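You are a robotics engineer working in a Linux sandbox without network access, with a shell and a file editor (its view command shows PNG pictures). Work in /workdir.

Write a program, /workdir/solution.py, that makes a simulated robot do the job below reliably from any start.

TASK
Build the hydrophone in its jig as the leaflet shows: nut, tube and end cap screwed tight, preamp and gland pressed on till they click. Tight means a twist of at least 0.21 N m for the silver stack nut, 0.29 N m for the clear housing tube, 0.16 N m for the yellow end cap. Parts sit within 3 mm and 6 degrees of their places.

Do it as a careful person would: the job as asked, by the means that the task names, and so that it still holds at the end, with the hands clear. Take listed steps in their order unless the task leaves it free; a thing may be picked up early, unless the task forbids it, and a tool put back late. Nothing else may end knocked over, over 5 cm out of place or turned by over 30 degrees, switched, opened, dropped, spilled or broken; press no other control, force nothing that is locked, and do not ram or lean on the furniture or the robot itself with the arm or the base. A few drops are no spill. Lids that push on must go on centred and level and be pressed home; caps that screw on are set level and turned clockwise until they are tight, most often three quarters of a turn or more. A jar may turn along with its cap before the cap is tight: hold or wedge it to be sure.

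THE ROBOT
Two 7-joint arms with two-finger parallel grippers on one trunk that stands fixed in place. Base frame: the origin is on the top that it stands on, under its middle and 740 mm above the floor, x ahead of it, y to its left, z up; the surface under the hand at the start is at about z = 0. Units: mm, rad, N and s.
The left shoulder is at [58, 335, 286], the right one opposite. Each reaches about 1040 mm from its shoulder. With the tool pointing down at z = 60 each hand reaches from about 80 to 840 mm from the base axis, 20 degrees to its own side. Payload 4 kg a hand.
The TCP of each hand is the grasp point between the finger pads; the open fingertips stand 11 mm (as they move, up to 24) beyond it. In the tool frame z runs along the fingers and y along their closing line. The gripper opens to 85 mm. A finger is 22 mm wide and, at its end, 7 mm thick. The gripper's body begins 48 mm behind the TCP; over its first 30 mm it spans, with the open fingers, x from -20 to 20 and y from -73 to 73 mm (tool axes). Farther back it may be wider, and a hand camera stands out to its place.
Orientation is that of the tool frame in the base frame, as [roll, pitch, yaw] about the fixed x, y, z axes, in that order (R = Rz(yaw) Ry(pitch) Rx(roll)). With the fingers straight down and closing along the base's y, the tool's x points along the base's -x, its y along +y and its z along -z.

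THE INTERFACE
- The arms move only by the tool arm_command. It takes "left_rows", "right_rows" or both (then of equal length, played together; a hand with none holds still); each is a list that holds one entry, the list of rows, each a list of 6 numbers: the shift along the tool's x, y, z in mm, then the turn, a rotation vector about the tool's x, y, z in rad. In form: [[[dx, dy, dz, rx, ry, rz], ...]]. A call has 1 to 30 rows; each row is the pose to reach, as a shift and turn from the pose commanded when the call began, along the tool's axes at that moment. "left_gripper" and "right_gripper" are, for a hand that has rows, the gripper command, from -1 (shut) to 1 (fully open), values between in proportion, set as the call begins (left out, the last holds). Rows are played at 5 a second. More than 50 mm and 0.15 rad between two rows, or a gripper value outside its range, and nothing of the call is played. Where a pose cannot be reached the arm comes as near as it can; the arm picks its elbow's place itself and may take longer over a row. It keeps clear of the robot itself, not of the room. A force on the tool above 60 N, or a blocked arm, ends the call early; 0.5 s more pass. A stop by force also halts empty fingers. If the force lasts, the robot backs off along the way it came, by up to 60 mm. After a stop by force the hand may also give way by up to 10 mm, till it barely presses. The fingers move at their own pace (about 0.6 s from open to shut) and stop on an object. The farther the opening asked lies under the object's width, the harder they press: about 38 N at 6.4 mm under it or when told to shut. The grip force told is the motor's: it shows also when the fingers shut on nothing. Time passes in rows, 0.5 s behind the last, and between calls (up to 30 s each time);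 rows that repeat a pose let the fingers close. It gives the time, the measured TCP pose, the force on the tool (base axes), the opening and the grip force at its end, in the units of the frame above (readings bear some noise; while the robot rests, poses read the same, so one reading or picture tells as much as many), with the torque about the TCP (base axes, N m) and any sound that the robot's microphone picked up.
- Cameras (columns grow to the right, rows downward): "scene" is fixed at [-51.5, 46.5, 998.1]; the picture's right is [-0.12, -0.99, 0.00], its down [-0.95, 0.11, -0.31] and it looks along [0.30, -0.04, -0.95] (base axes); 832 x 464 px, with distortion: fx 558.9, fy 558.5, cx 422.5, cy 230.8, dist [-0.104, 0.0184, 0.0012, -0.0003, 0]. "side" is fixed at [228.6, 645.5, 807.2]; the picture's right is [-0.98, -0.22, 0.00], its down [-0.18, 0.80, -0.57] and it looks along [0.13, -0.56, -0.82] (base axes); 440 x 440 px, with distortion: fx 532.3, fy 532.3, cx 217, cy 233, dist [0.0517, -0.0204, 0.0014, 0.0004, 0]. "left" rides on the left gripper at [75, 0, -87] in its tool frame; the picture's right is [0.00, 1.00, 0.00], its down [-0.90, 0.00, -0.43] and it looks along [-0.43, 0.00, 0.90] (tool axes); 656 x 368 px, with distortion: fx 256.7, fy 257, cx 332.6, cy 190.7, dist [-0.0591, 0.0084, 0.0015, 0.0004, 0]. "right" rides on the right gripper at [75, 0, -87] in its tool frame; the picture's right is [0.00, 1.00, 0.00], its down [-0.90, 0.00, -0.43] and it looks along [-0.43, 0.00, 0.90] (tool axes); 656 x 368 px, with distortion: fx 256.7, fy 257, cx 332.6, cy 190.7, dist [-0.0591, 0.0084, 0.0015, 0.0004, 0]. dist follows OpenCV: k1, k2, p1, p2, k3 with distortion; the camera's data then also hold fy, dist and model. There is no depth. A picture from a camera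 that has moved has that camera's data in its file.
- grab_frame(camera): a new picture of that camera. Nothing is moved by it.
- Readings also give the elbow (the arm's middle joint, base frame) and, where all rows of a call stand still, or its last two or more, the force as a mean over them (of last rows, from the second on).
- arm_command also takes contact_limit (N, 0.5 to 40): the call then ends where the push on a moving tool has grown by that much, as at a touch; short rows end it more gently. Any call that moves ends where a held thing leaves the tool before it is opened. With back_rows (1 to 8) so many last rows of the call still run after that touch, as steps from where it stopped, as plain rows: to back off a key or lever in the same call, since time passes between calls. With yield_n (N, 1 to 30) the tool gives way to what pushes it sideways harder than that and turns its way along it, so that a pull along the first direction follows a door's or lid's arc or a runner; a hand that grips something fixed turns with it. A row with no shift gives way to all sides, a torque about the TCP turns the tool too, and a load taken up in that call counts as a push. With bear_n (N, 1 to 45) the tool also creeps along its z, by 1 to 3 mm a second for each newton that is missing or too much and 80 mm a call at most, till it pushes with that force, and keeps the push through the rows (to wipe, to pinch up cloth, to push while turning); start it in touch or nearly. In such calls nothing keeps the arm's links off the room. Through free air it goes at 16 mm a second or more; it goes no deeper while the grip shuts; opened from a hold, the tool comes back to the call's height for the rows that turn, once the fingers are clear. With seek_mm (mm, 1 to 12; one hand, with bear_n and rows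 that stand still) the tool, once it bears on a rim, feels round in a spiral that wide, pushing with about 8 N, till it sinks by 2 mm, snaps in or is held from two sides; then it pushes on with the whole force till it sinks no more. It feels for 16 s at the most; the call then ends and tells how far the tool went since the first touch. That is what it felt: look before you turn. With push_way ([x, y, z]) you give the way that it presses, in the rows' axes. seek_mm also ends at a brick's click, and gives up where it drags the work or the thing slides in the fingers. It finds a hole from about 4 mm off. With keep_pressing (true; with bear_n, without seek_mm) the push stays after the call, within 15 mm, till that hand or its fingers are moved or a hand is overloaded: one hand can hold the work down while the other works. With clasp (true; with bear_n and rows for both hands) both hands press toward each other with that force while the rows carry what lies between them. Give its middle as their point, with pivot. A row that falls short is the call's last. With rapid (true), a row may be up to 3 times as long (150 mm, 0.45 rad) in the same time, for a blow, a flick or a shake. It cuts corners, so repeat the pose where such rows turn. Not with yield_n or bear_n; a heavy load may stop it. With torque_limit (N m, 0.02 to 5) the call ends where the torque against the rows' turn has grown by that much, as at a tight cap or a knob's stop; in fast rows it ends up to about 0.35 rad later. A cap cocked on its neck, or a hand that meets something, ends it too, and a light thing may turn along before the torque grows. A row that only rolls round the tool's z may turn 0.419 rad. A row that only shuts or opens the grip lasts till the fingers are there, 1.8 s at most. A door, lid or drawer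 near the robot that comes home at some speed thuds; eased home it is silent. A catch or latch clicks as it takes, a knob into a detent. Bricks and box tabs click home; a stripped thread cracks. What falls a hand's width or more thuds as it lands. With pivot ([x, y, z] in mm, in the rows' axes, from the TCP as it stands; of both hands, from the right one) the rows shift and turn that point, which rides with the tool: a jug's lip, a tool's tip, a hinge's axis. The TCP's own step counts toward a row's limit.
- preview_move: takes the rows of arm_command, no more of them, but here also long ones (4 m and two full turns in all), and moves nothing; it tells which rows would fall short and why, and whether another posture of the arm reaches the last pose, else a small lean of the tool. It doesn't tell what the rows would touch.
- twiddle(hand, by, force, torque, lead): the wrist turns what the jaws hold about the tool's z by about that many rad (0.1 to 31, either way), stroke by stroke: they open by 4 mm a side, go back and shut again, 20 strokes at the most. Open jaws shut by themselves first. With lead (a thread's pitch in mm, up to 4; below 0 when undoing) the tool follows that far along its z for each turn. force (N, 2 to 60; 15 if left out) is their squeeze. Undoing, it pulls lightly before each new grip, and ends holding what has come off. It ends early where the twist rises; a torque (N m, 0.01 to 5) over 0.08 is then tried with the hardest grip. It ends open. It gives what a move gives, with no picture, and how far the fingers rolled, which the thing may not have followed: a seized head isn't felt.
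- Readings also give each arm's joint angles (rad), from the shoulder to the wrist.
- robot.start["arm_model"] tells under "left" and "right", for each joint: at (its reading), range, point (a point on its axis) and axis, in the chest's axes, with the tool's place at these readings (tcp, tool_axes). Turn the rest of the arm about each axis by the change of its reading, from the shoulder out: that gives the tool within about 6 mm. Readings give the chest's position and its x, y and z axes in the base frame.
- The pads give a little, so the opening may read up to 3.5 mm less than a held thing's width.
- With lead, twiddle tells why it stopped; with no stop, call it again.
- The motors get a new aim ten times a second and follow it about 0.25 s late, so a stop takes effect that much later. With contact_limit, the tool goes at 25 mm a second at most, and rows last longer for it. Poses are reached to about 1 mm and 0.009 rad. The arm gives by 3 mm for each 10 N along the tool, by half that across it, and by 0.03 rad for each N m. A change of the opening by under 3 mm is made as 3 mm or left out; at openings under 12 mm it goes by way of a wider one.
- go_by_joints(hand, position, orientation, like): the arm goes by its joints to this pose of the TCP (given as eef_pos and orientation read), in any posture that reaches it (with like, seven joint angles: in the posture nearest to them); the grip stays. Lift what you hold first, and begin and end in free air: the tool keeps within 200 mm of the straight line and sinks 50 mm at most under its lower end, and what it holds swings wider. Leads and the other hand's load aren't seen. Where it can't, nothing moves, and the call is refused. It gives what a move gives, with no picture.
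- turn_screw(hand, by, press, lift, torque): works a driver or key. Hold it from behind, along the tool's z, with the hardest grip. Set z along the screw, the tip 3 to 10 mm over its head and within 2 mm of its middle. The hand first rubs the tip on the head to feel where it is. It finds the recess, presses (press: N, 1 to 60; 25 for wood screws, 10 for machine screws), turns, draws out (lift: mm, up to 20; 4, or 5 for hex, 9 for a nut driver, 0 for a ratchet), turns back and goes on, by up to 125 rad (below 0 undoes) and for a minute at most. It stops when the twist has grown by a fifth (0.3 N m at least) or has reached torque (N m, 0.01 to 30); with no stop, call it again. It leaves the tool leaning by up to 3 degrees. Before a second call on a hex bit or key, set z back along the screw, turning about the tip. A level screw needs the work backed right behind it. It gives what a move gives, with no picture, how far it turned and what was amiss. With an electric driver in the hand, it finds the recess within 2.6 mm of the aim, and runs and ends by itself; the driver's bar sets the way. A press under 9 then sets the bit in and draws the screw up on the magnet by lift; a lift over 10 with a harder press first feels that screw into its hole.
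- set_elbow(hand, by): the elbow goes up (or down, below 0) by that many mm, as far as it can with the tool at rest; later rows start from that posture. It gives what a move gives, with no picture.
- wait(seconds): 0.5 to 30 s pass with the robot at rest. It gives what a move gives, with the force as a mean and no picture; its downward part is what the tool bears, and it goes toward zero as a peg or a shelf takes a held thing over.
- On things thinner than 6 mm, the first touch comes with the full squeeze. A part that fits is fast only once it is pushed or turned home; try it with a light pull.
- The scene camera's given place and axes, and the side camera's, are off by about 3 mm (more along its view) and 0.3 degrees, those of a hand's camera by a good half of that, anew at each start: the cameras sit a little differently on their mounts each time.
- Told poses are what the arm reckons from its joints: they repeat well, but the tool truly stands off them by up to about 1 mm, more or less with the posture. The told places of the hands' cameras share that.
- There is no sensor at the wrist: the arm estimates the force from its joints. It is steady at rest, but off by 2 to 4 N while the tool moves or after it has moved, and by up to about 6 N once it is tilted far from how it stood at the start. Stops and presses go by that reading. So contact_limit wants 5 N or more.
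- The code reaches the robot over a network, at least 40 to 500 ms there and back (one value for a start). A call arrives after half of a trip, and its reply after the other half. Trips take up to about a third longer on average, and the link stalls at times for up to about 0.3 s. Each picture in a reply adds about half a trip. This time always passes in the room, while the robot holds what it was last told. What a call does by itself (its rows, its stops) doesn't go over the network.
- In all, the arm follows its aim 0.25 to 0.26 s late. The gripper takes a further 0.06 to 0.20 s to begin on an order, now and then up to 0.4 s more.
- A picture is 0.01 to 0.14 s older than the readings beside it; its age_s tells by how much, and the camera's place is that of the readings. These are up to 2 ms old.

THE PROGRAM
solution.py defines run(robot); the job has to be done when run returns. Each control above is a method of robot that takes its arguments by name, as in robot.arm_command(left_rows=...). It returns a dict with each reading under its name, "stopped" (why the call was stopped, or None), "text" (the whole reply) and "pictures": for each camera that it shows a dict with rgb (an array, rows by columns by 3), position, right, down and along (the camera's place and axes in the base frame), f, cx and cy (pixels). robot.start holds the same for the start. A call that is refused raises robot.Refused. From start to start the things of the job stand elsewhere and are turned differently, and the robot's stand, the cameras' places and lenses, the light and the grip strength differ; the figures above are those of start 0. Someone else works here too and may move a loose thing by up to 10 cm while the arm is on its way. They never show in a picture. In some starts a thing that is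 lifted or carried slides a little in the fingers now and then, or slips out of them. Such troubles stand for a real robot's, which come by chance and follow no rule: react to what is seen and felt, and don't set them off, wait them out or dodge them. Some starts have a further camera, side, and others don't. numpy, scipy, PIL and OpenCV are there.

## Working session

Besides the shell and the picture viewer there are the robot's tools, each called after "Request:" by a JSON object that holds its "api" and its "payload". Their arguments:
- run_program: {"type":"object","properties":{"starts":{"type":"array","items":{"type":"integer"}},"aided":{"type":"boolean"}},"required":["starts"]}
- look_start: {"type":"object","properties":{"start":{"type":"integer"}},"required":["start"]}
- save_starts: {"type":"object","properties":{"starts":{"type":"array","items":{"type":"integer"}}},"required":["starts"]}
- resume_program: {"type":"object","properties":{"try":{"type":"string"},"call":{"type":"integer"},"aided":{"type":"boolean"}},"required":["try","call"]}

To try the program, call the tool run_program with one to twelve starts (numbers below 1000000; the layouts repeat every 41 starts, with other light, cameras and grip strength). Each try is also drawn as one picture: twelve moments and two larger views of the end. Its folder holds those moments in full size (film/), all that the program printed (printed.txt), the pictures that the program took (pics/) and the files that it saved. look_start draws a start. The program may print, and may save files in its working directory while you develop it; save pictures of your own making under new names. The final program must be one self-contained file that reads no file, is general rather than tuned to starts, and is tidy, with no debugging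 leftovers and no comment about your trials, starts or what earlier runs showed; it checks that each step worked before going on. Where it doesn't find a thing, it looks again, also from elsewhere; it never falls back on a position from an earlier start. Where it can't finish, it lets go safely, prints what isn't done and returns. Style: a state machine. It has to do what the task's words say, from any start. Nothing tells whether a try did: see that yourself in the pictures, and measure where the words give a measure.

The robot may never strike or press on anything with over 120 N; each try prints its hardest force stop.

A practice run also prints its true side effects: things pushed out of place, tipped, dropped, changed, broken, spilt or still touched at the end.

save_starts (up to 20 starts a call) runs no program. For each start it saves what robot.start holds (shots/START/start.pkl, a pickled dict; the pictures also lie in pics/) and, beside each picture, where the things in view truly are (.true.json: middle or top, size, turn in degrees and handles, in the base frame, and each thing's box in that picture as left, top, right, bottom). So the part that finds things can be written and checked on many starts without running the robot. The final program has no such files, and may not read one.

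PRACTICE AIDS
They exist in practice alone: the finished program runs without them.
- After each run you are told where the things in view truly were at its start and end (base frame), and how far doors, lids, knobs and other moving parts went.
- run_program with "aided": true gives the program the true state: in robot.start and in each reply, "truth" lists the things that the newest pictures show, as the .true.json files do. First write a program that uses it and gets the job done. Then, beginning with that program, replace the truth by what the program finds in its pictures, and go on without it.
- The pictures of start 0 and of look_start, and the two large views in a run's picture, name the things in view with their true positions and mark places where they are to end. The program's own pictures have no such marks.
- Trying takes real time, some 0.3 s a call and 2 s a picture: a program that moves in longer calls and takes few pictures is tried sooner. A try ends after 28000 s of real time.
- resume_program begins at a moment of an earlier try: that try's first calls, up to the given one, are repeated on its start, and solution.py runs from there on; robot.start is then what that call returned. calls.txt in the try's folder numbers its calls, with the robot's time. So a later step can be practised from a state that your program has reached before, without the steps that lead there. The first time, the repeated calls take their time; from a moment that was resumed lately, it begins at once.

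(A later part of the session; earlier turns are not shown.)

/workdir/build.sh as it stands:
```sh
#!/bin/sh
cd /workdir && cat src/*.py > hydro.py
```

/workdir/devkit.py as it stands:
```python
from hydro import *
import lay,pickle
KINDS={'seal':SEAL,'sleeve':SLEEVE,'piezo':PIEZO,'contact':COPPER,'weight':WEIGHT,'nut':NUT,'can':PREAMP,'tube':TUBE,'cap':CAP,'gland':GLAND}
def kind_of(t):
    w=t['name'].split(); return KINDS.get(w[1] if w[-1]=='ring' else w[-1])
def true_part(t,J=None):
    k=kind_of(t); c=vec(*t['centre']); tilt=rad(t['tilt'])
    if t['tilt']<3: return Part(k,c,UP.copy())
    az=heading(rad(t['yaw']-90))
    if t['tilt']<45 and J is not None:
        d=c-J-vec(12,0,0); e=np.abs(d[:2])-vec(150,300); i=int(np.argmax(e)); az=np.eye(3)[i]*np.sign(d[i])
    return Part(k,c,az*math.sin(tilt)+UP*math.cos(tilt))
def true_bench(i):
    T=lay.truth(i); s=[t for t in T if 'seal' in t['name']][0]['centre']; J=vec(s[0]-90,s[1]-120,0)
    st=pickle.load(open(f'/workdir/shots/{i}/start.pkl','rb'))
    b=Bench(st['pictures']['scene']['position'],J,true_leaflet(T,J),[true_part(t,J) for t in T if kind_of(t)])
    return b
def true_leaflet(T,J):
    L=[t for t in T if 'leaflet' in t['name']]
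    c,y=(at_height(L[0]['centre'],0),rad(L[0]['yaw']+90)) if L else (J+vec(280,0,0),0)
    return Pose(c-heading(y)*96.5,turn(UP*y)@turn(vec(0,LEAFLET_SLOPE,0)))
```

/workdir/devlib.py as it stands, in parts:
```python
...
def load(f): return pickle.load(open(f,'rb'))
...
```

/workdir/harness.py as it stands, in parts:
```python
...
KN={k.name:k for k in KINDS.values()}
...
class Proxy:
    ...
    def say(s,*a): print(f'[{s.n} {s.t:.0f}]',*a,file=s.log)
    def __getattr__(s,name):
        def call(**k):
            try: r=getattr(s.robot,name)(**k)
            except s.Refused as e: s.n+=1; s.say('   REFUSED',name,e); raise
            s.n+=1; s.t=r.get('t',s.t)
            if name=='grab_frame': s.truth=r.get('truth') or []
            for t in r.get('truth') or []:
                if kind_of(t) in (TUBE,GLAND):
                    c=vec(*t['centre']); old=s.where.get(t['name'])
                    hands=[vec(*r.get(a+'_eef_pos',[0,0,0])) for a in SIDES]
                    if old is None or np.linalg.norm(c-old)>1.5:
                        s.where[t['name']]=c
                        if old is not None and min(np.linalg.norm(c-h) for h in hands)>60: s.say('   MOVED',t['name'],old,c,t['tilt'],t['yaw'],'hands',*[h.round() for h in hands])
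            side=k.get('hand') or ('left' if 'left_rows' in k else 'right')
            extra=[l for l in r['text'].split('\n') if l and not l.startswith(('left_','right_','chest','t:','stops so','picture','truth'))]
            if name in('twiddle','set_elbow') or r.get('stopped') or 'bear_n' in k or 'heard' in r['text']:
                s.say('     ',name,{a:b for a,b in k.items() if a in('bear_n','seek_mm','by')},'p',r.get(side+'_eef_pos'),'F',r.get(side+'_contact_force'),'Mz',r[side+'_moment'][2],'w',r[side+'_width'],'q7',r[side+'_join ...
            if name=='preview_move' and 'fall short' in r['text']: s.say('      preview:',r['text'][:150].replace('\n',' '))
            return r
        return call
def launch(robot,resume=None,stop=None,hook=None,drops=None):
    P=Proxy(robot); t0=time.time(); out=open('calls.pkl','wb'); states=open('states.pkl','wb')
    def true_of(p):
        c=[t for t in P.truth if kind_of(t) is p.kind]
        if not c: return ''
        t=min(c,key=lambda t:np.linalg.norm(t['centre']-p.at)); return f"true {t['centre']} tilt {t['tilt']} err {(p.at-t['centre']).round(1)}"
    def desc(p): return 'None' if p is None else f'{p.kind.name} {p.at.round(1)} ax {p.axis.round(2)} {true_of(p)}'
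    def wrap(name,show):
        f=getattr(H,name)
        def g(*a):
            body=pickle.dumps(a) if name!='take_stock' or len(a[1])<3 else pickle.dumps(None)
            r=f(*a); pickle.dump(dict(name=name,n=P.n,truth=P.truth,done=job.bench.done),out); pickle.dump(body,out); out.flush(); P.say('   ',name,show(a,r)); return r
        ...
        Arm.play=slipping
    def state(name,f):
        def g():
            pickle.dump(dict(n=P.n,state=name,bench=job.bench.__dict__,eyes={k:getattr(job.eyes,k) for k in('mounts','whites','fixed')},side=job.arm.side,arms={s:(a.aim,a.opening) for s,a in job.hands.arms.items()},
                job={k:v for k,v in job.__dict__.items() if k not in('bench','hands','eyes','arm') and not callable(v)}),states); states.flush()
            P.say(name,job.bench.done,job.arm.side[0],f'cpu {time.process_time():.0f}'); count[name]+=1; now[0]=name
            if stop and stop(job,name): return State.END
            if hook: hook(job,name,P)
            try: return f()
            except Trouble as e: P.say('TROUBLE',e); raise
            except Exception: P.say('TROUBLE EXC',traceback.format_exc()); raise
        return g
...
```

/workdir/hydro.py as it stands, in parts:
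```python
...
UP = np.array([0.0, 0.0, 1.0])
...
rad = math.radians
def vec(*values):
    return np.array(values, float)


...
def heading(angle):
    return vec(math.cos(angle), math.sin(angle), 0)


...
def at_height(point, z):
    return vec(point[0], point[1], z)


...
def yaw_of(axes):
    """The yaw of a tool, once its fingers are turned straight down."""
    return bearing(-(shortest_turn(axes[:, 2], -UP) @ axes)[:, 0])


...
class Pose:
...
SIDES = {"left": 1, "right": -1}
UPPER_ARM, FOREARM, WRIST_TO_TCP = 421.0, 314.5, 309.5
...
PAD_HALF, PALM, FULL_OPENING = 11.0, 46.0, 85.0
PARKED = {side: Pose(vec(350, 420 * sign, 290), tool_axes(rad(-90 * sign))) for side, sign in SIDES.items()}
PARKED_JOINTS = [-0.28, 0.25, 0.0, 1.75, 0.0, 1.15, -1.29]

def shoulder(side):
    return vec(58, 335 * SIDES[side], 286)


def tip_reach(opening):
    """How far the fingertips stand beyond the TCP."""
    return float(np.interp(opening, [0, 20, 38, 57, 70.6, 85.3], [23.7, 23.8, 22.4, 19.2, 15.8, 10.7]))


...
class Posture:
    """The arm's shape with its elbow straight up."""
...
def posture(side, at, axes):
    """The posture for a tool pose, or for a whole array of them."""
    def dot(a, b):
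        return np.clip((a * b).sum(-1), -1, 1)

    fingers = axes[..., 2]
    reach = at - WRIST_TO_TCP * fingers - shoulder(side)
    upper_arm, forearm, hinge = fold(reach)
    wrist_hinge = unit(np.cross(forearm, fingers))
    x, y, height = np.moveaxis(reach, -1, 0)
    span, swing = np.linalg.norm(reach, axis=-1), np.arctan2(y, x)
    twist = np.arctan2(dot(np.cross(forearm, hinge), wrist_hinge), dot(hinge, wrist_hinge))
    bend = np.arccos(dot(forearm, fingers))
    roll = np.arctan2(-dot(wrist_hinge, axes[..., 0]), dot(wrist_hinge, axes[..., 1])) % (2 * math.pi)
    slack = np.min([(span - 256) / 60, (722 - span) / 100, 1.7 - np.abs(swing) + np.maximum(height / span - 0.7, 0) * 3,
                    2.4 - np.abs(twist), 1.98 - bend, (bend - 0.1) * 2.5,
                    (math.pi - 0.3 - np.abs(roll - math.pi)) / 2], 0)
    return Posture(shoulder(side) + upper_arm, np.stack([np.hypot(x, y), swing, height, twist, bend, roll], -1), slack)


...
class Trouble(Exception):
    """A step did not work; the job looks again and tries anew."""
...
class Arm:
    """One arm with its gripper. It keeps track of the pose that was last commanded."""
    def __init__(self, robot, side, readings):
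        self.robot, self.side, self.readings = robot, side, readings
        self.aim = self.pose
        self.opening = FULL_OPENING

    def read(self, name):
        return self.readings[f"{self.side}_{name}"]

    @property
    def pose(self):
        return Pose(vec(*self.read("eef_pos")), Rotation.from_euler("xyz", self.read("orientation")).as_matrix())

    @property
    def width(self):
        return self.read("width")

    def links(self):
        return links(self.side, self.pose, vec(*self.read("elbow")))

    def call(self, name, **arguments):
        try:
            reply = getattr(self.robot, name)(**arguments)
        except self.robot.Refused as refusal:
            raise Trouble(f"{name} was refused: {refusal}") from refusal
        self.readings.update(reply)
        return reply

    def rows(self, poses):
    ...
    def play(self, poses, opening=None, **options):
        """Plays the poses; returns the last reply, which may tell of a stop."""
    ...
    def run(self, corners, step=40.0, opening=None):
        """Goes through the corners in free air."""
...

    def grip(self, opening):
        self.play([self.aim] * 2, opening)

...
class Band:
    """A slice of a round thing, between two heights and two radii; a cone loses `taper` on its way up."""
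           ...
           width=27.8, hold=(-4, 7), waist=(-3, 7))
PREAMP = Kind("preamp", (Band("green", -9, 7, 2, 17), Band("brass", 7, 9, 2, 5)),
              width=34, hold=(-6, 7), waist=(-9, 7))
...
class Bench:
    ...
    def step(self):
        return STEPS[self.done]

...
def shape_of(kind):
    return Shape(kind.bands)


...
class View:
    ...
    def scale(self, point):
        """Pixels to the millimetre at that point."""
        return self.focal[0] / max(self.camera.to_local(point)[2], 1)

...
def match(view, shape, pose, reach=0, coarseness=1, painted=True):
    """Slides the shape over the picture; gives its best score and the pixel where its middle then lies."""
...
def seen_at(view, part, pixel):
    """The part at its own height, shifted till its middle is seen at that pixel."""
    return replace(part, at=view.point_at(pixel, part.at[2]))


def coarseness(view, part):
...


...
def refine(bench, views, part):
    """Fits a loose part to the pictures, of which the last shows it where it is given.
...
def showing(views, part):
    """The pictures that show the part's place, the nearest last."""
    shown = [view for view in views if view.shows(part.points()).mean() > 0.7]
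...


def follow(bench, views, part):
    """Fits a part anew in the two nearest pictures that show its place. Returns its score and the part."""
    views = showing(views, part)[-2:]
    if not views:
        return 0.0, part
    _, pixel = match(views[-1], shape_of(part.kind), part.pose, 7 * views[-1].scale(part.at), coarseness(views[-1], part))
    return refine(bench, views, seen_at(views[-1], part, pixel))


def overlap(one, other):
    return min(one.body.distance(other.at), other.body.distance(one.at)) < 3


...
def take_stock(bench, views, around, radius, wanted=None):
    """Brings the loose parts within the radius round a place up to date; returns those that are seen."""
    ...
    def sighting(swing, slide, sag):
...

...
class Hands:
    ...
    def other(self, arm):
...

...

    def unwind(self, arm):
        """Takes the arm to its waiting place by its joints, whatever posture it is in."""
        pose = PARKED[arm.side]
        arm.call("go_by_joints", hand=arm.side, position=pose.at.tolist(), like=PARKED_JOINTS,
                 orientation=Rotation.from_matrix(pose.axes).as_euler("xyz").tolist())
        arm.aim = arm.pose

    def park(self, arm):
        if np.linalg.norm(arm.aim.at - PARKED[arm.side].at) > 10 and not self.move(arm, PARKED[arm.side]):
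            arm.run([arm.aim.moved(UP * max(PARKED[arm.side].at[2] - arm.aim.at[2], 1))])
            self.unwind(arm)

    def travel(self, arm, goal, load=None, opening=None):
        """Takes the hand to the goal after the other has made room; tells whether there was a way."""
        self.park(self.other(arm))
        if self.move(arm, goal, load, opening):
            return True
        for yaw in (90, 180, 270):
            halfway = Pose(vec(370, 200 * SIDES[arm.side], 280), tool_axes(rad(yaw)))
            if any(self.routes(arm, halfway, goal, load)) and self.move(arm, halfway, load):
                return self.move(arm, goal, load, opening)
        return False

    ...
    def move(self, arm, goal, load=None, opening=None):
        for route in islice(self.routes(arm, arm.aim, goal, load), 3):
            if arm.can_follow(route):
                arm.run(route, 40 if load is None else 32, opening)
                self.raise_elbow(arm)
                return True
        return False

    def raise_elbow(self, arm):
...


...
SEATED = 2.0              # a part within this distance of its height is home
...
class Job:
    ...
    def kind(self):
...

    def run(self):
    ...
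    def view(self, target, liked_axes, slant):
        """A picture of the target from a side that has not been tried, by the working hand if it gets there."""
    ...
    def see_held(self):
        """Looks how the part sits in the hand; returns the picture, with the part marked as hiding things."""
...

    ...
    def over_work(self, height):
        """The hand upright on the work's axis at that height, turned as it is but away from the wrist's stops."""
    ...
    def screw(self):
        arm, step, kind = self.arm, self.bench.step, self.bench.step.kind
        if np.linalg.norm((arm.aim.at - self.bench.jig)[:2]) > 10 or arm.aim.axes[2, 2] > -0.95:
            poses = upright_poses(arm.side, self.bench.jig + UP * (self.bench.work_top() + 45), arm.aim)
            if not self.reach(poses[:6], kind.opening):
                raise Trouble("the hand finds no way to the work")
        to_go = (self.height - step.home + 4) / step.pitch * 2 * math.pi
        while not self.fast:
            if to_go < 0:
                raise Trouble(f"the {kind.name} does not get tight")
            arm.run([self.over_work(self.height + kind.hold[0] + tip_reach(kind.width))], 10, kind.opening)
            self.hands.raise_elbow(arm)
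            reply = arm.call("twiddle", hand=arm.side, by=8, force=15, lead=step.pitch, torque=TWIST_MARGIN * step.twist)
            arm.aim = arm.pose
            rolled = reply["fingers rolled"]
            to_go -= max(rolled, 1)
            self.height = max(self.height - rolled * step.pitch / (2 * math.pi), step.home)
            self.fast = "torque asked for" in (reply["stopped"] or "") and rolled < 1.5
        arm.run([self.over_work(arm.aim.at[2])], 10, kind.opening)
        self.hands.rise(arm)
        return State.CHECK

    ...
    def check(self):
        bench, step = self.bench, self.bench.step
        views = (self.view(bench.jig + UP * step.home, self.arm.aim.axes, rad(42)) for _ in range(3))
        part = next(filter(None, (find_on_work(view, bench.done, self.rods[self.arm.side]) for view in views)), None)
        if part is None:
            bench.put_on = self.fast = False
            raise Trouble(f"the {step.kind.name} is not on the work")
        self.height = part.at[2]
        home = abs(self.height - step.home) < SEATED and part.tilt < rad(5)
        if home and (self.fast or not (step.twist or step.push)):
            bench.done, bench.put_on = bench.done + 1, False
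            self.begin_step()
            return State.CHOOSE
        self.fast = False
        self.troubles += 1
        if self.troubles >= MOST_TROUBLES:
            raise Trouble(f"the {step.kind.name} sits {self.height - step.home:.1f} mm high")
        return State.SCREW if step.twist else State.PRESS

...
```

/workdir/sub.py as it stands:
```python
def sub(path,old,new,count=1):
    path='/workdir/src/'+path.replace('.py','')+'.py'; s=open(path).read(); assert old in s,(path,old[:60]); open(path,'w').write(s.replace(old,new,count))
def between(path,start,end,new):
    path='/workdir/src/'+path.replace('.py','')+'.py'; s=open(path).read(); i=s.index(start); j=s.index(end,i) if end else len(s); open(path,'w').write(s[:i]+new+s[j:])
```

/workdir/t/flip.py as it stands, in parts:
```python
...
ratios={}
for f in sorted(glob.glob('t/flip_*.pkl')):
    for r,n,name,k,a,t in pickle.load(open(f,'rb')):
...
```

```bash
cd /workdir && export OMP_NUM_THREADS=1 && ls runs/032_start58/film; cat runs/032_start58/printed.txt | head; cat > t/x.py <<'E'
from harness import *
f=open('runs/032_start58/states.pkl','rb')
while True:
    try: st=pickle.load(f)
    except EOFError: break
    if 560<=st['n']<=590:
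        a=st['arms']['right'][0]; p=posture('right',a.at,a.axes)
        print(st['n'],st['state'],a.at.round(),a.axes[:,2].round(2),'yaw',round(math.degrees(yaw_of(a.axes))),'elbow',p.elbow.round(),p.joints.round(2),round(float(p.slack),2),st['bench']['jig'].round())
E
python - < t/x.py
```

```text
00_0s.png
01_43s.png
02_125s.png
03_213s.png
04_280s.png
05_399s.png
06_549s.png
07_757s.png
08_914s.png
09_1195s.png
10_1401s.png
11_1632s.png
PICK: injected drop of seal ring
FIT: injected drop of piezo ring
CHECK: the piezo ring is not on the work
FIT: injected drop of tail weight
PICK: the stack nut has moved
PICK: the stack nut has moved
STAGE: injected drop of stack nut
PICK: stopped in row 4 (right hand): the arm was blocked (upper arm on something outside); the commanded pose is now the measured one
PICK: injected drop of end cap
FIT: there is no way to the work with the end cap
562 CHECK [305. -40. 162.] [-0.  0. -1.] yaw 84 elbow [ 154. -221.  680.] [384.55   0.87 185.     0.     0.84   0.6 ] 0.15 [306. -40.   0.]
565 CHOOSE [360. -20. 178.] [-0.    0.34 -0.94] yaw 90 elbow [ 172. -257.  684.] [367.86   0.6  183.12   0.47   0.67   1.32] 0.51 [306. -40.   0.]
565 LOOK [360. -20. 178.] [-0.    0.34 -0.94] yaw 90 elbow [ 172. -257.  684.] [367.86   0.6  183.12   0.47   0.67   1.32] 0.51 [306. -40.   0.]
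571 PICK [ 108. -433.  162.] [-0.09  0.33 -0.94] yaw 105 elbow [  68. -361.  706.] [214.69  -1.2  167.04   0.04   0.98   3.07] 0.27 [306. -40.   0.]
573 RECOVER [ 193. -445.  109.] [-0.14  0.54 -0.83] yaw 105 elbow [ 169. -506.  654.] [329.35  -0.99  79.87   0.21   0.99   2.99] 0.71 [306. -40.   0.]
573 CHOOSE [ 193. -445.  109.] [-0.14  0.54 -0.83] yaw 105 elbow [ 169. -506.  654.] [329.35  -0.99  79.87   0.21   0.99   2.99] 0.71 [306. -40.   0.]
573 LOOK [ 193. -445.  109.] [-0.14  0.54 -0.83] yaw 105 elbow [ 169. -506.  654.] [329.35  -0.99  79.87   0.21   0.99   2.99] 0.71 [306. -40.   0.]
580 PICK [ 212. -431.  105.] [-0.31  0.53 -0.79] yaw 120 elbow [ 219. -504.  636.] [360.68  -0.81  62.73   0.17   1.07   3.03] 0.89 [306. -40.   0.]
588 STAGE [ 187. -388.  109.] [-0.41  0.41 -0.82] yaw 135 elbow [ 222. -449.  657.] [311.27  -0.61  76.75   0.12   0.97   3.06] 1.01 [306. -40.   0.]
```

```bash
cd /workdir && export OMP_NUM_THREADS=1 && cat > t/x.py <<'E'
from harness import *; import glob
rows=[]
for path in sorted(glob.glob('runs/03[12]_*/states.pkl')):
    f=open(path,'rb'); last=None
    while True:
        try: st=pickle.load(f)
        except Exception: break
        s=st['side']; a=st['arms'][s][0]; p=posture(s,a.at,a.axes)
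        tilt=(p.elbow-shoulder(s))@heading(p.joints[1])/421
        key=(path,tuple(a.at.round()))
        if key!=last: rows.append((tilt,SIDES[s]*p.joints[1],st['state'],s,a.at.round(),path[5:16],st['n'],st['bench']['done']))
        last=key
t=np.array([r[0] for r in rows]); print(len(t),[(x,int((t<x).sum())) for x in(-.1,0,.05,.1,.15,.2,.25)])
for r in sorted(rows,key=lambda r:r[0])[:40]: print(round(r[0],2),round(r[1],2),*r[2:])
E
python - < t/x.py; python - <<'E'
import sys; sys.path.insert(0,'/workdir')
from devkit import *
print([tuple(true_bench(i).jig[:2].astype(int).tolist()) for i in range(20)])
E
grep -c set_elbow runs/03[12]*/log.txt | tr '\n' ' '
```

```text
1976 [(-0.1, 2), (0, 11), (0.05, 69), (0.1, 78), (0.15, 92), (0.2, 214), (0.25, 319)]
-0.12 0.33 LOOK left [229. 393. 182.] 031_start43 484 10
-0.12 -0.65 PICK left [198. 228. 176.] 032_start57 151 1
-0.1 -0.59 RECOVER left [209. 233. 174.] 032_start41 596 10
-0.1 -0.59 CHOOSE left [210. 233. 174.] 032_start41 596 10
-0.06 -0.5 PICK left [224. 244. 166.] 032_start60 478 8
-0.04 0.02 PICK right [ 257. -339.  169.] 032_start58 512 10
-0.04 0.09 PICK left [248. 353. 160.] 032_start58 140 1
-0.02 -0.03 PICK right [ 257. -329.  162.] 032_start60 658 11
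-0.02 -0.91 PICK right [ 183. -239.  171.] 031_start52 2556 9
-0.0 0.73 CHOOSE right [ 210. -470.  159.] 031_start46 77 0
-0.0 0.73 PICK right [ 210. -472.  159.] 031_start46 418 12
0.0 1.04 PICK right [ 165. -514.  160.] 032_start54 458 10
0.01 -0.22 PICK right [ 267. -288.  162.] 032_start55 557 11
0.02 0.28 LOOK right [ 350. -420.  290.] 032_start56 254 5
0.02 0.28 LOOK right [ 350. -420.  290.] 032_start60 772 14
0.02 0.28 LOOK right [ 350. -420.  290.] 032_start41 584 10
0.02 0.29 LOOK right [ 350. -420.  290.] 032_start54 145 1
0.02 0.28 LOOK right [ 350. -420.  290.] 032_start55 99 0
0.02 0.28 LOOK right [ 350. -420.  290.] 032_start41 362 5
0.02 0.28 LOOK right [ 350. -420.  290.] 032_start59 358 7
0.02 0.28 LOOK right [ 350. -420.  290.] 032_start47 421 9
0.02 0.28 LOOK right [ 350. -420.  290.] 032_start59 456 9
0.02 0.28 RECOVER right [ 350. -420.  290.] 031_start51 476 13
0.02 0.28 LOOK right [ 350. -420.  290.] 032_start58 528 10
0.02 0.28 LOOK right [ 350. -420.  290.] 032_start47 236 3
0.02 0.28 LOOK right [ 350. -420.  290.] 032_start56 207 4
0.02 0.28 LOOK right [ 350. -420.  290.] 032_start55 362 6
0.02 0.28 LOOK right [ 350. -420.  290.] 032_start47 97 0
0.02 0.28 LOOK right [ 350. -420.  290.] 032_start54 300 6
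0.02 0.28 LOOK right [ 350. -420.  290.] 032_start58 408 8
0.02 0.28 LOOK right [ 350. -420.  290.] 032_start55 313 5
0.02 0.28 LOOK right [ 350. -420.  290.] 032_start59 639 13
0.02 0.28 RECOVER left [350. 420. 290.] 031_start52 87 0
0.02 0.28 LOOK right [ 350. -420.  290.] 032_start57 319 5
0.02 0.29 LOOK right [ 350. -420.  290.] 032_start47 217 3
0.02 0.28 LOOK right [ 350. -420.  290.] 032_start59 124 1
0.02 0.28 LOOK right [ 350. -420.  290.] 032_start58 105 0
0.02 0.28 LOOK right [ 350. -420.  290.] 032_start55 460 8
0.02 0.28 LOOK right [ 350. -420.  290.] 032_start41 113 0
0.02 0.28 LOOK right [ 350. -420.  290.] 032_start41 130 0
[(305, 60), (305, -40), (355, 10), (305, -40), (355, 10), (355, -40), (355, 10), (305, 60), (305, -90), (305, 10), (355, -40), (305, 60), (305, -90), (355, -140), (355, 10), (355, 10), (355, 10), (305, -40), (355, 10), (355, 60)]
runs/031_start42/log.txt:4 runs/031_start43/log.txt:9 runs/031_start44/log.txt:9 runs/031_start46/log.txt:4 runs/031_start47/log.txt:9 runs/031_start49/log.txt:21 runs/031_start50/log.txt:6 runs/031_start51/log.txt:4 runs/031_start52/log.txt:24 runs/031_start53/log.txt:7 runs/032_start41/log.txt:6 runs/032_start43/log.txt:9 runs/032_start47/log.txt:6 runs/032_start54/log.txt:7 runs/032_start55/log.txt:6 runs/032_start56/log.txt:6 runs/032_start57/log.txt:20 runs/032_start58/log.txt:15 runs/032_start59/log.txt:5 runs/032_start60/log.txt:9 
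```

```bash
cd /workdir && export OMP_NUM_THREADS=1 && cat > t/x.py <<'E'
from sub import *
sub('b_body','vec(350, 420 * sign, 290)','vec(430, 420 * sign, 290)')
sub('b_body','[-0.28, 0.25, 0.0, 1.75, 0.0, 1.15, -1.29]','[-0.22, 0.2, 0.0, 1.69, 0.0, 1.25, -1.35]')
between('b_body','    slack = np.min([(span - 256)','    return Posture(','''    stoop = (upper_arm * np.cross(hinge, UP)).sum(-1) / UPPER_ARM     # an upright upper arm may swing round
    slack = np.min([(span - 256) / 60, (722 - span) / 100, np.maximum(0.15 + 2 * stoop, 0.05),
                    1.7 - np.abs(swing) + np.maximum(height / span - 0.7, 0) * 3, 2.4 - np.abs(twist),
                    1.98 - bend, (bend - 0.1) * 2.5, (math.pi - 0.3 - np.abs(roll - math.pi)) / 2], 0)
''')
sub('c_arm','''    def links(self):
''','''    @property
    def sag(self):
        """How far the elbow is below its highest place."""
        return float(posture(self.side, self.pose.at, self.pose.axes).elbow[2] - self.read("elbow")[2])

    @property
    def tangled(self):
        """Whether the arm has drifted far from the posture that its moves are planned for."""
        return self.sag > 120 or np.abs(self.read("joint angles")[:3]).max() > 2.2

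    def links(self):
''')
sub('c_arm','''    def grip(self, opening):
''','''    def raise_elbow(self):
        if self.sag > 45:
            self.call("set_elbow", hand=self.side, by=min(self.sag, 400))

    def grip(self, opening):
''')
between('i_hands','    def unwind(self, arm):','    def travel(','''    def unwind(self, arm):
        """Takes the arm up, and then to its waiting place by its joints, whatever posture it is in."""
        pose = PARKED[arm.side]
        if arm.aim.at[2] < pose.at[2] - 50:
            arm.run([Pose(at_height(arm.aim.at, pose.at[2] - 30), arm.aim.axes)], 30)
        arm.call("go_by_joints", hand=arm.side, position=pose.at.tolist(), like=PARKED_JOINTS,
                 orientation=Rotation.from_matrix(pose.axes).as_euler("xyz").tolist())
        arm.aim = arm.pose

    def park(self, arm):
        if np.linalg.norm(arm.aim.at - PARKED[arm.side].at) > 10:
            if arm.tangled or not self.move(arm, PARKED[arm.side]):
                self.unwind(arm)

''')
sub('i_hands','''        self.park(self.other(arm))
''','''        self.park(self.other(arm))
        if arm.tangled:
            self.unwind(arm)
''')
between('i_hands','''                self.raise_elbow(arm)''',None,'''                arm.raise_elbow()
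                return True
        return False


''')
between('j_job','        to_go = (self.height - step.home + 4)','            reply = arm.call("twiddle"','''        to_go = (max(self.height - step.home, 0) + 4) / step.pitch * 2 * math.pi
        while to_go > 0 and not self.fast:
            arm.run([self.over_work(self.height + kind.hold[0] + tip_reach(kind.width))], 10, kind.opening)
            arm.raise_elbow()
''')
sub('j_job','''            raise Trouble(f"the {step.kind.name} sits {self.height - step.home:.1f} mm high")''','''            raise Trouble(f"the {step.kind.name} is not fast in its place")''')
sub('j_job','''        self.height = part.at[2]
        home = abs(self.height - step.home) < SEATED and part.tilt < rad(5)
''','''        self.height = max(part.at[2], step.home)
        home = abs(part.at[2] - step.home) < SEATED and part.tilt < rad(5)
''')
between('h_stock','    _, pixel = match(views[-1], shape_of(part.kind), part.pose, 7','def overlap','''    kind, view = part.kind, views[-1]
    _, pixel = match(view, shape_of(kind), part.pose, 7 * view.scale(part.at), coarseness(view, part))
    ways = [replace(seen_at(view, part, pixel), axis=sign * part.axis) for sign in (1, -1)]
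    return max((refine(bench, views, way) for way in ways[:1 + (kind.flat and not kind.either_way)]),
               key=lambda sighting: sighting[0])


''')
E
python - < t/x.py && ./build.sh && cat > t/flip2.py <<'E'
from harness import *; import glob
res={}
for f in sorted(glob.glob(os.environ.get('G','t/flip_*.pkl'))):
    for r,n,name,k,a,t in pickle.load(open(f,'rb')):
        if name!='take_stock': continue
        b,views=a[:2]; tp=true_part(t,b.jig)
        if t['tilt']>170: tp=replace(tp,axis=-UP)
        if 30<t['tilt']<150:
            P=[p for p in take_stock(*a) if p.kind is k]; print(r,n,'tilted',t['centre'],t['tilt'],[(p.at.round(),p.axis.round(2),round(p.belief,2)) for p in P]); continue
        vs=showing(views,tp)[-2:]
        if not vs: continue
        s=[refine(b,vs,replace(tp,axis=sg*tp.axis))[0] for sg in (1,-1)]
        res.setdefault((k.name,t['tilt']>90),[]).append((round(float(s[0]/s[1]),2),round(float(s[0]),2),r[-2:]+f':{n}'))
for k,v in res.items(): print(k,sorted(v)[:7],len(v))
E
python - < t/flip2.py
```

```text
032_start41 569 tilted [419.0, -49.0, 23.0] 90 [(array([420., -48.,  23.]), array([-0.02, -1.  , -0.07]), np.float32(0.27))]
032_start41 580 tilted [419.0, -49.0, 23.0] 90 [(array([420., -49.,  23.]), array([ 0.  , -1.  , -0.01]), np.float32(0.33))]
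('stack nut', False) [(2.34, 0.63, '47:473'), (2.45, 0.62, '43:463'), (2.52, 0.56, '49:372'), (2.53, 0.59, '53:363'), (2.56, 0.59, '52:2606'), (2.57, 0.64, '41:524'), (2.59, 0.56, '50:391')] 24
('preamp', False) [(1.01, 0.3, '58:571'), (1.01, 0.47, '47:512'), (1.04, 0.5, '58:580'), (1.13, 0.29, '58:642'), (1.13, 0.57, '44:432'), (1.14, 0.58, '50:450'), (1.16, 0.44, '49:437')] 23
('end cap', False) [(2.07, 0.73, '59:645'), (2.26, 0.6, '50:539'), (2.27, 0.71, '52:2719'), (2.31, 0.73, '49:505'), (2.32, 0.63, '58:958'), (2.33, 0.75, '55:626'), (2.34, 0.58, '58:716')] 19
('stack nut', True) [(1.18, 0.39, '57:523'), (1.29, 0.32, '54:478'), (1.52, 0.49, '41:547'), (1.55, 0.38, '57:502')] 4
```

```bash
cd /workdir && export OMP_NUM_THREADS=1 && K=pre R="032_start47 032_start58 031_start44 031_start49 031_start50" python - < t/nutshow.py
```

```text
(no output)
```

View /workdir/v/a.png

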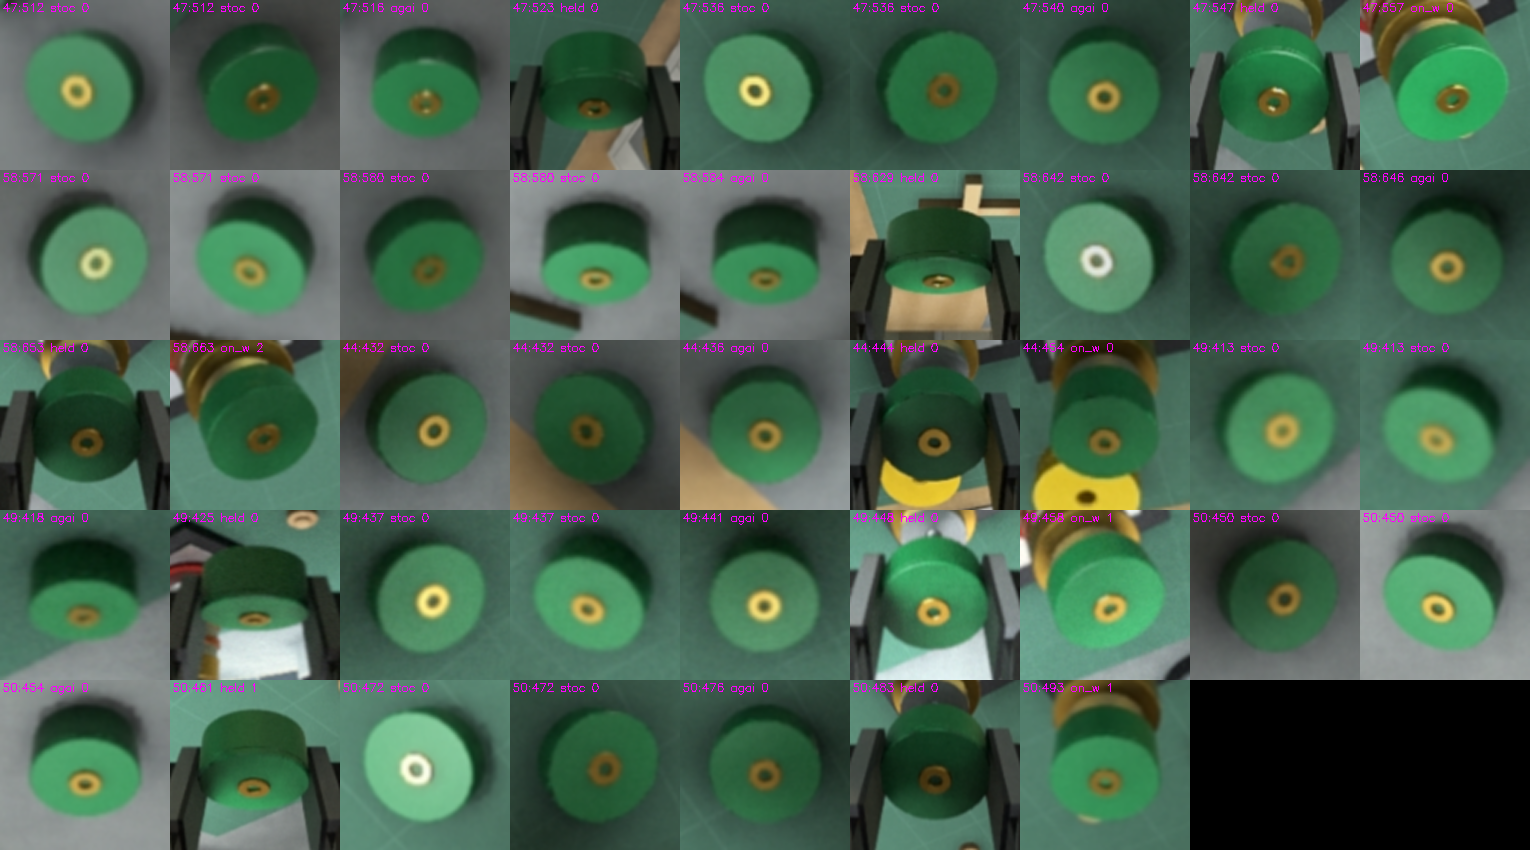

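```bash
cd /workdir && export OMP_NUM_THREADS=1 && cat > t/x.py <<'E'
from sub import *
sub('d_kit','Band("brass", 7, 9, 2, 5)','Band("gilt", 7, 9, 2, 5)')
s=open('harness.py').read()
s=s.replace("def launch(robot,resume=None,stop=None,hook=None,drops=None):","def launch(robot,resume=None,stop=None,hook=None,drops=None,stress=None):")
s=s.replace("""    def state(name,f):
""","""    if stress:
        k=0
        while True:
            try: os.mkdir(f'/workdir/t/slots/{k}'); break
            except FileExistsError: k+=1
        kind=next(v for v in KN.values() if stress[k%len(stress)] in v.name); first_step=next(s for s in H.STEPS if s.kind is kind)
        H.STEPS=(first_step,)+tuple(s for s in H.STEPS if s is not first_step); job.tube_first=False
        rng=np.random.default_rng(k+int(time.time())%1000); play=Arm.play; todo=[None]; job.drops=0; print('stress',kind.name)
        def drop(arm,where):
            arm.grip(0); P.say('INJECT',job.kind.name,where,arm.pose.at.round(),'after troubles',job.troubles); job.drops+=1; job.troubles=0; job.tried=[]; job.mistaken=[]; todo[0]=None; raise Trouble('injected drop')
        def slipping(arm,poses,opening=None,**o):
            if todo[0] and job.held is not None and arm is job.arm and opening is None and not o and len(poses)>=3:
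                k=int(rng.integers(1,len(poses))) if todo[0]=='carry' else 1
                play(arm,poses[:k]); play(arm,poses[k:k+3],job.grip_width+14); drop(arm,todo[0])
            return play(arm,poses,opening,**o)
        Arm.play=slipping; real_fit=job.fit
        def lower():
            job.arm.grip(job.grip_width+14); drop(job.arm,'work')
        job.lower=lower
        def fit():
            job.see_held(); todo[0]=rng.choice(['carry','lift']); P.say('ARRIVE',job.drops,[(t['centre'],t['tilt']) for t in P.truth if kind_of(t) is kind][:1])
            return real_fit()
        job.fit=fit
    def state(name,f):
""")
s=s.replace("""            if name=='preview_move' and""","""            if name in('arm_command','go_by_joints'):
                q=r[side+'_joint angles']; e=vec(*r[side+'_elbow']); off=e-posture(side,vec(*r[side+'_eef_pos']),Rotation.from_euler('xyz',r[side+'_orientation']).as_matrix()).elbow
                if name=='go_by_joints' or np.linalg.norm(off)>190 or max(abs(q[0]),abs(q[2]))>1.9: s.say('      ELBOW',name,side,e.round(),'off',off.round(),'q',np.round(q,1))
            if name=='preview_move' and""")
open('harness.py','w').write(s)
E
python - < t/x.py && ./build.sh && python - < t/flip2.py; rm -rf t/slots; mkdir t/slots; cat > solution.py <<'E'
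import sys,time; sys.path.insert(0,'/workdir')
from harness import launch
T0=time.time()
def run(robot): launch(robot,stop=lambda job,name: job.troubles>=9 or time.time()-T0>1900 or job.drops>=10,stress=['nut','preamp','cap','nut','preamp','gland','sleeve','weight','seal','tube','preamp','contact'])
E
```

```text
032_start41 569 tilted [419.0, -49.0, 23.0] 90 [(array([420., -48.,  23.]), array([-0.02, -1.  , -0.07]), np.float32(0.27))]
032_start41 580 tilted [419.0, -49.0, 23.0] 90 [(array([420., -49.,  23.]), array([ 0.  , -1.  , -0.01]), np.float32(0.33))]
('stack nut', False) [(2.34, 0.63, '47:473'), (2.45, 0.62, '43:463'), (2.52, 0.56, '49:372'), (2.53, 0.59, '53:363'), (2.56, 0.59, '52:2606'), (2.57, 0.64, '41:524'), (2.59, 0.56, '50:391')] 24
('preamp', False) [(1.1, 0.28, '58:642'), (1.13, 0.35, '51:416'), (1.14, 0.57, '44:432'), (1.17, 0.36, '50:472'), (1.17, 0.56, '58:580'), (1.17, 0.6, '50:450'), (1.19, 0.56, '47:512')] 23
('end cap', False) [(2.07, 0.73, '59:645'), (2.26, 0.6, '50:539'), (2.27, 0.71, '52:2719'), (2.31, 0.73, '49:505'), (2.32, 0.63, '58:958'), (2.33, 0.75, '55:626'), (2.34, 0.58, '58:716')] 19
('stack nut', True) [(1.18, 0.39, '57:523'), (1.29, 0.32, '54:478'), (1.52, 0.49, '41:547'), (1.55, 0.38, '57:502')] 4
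```

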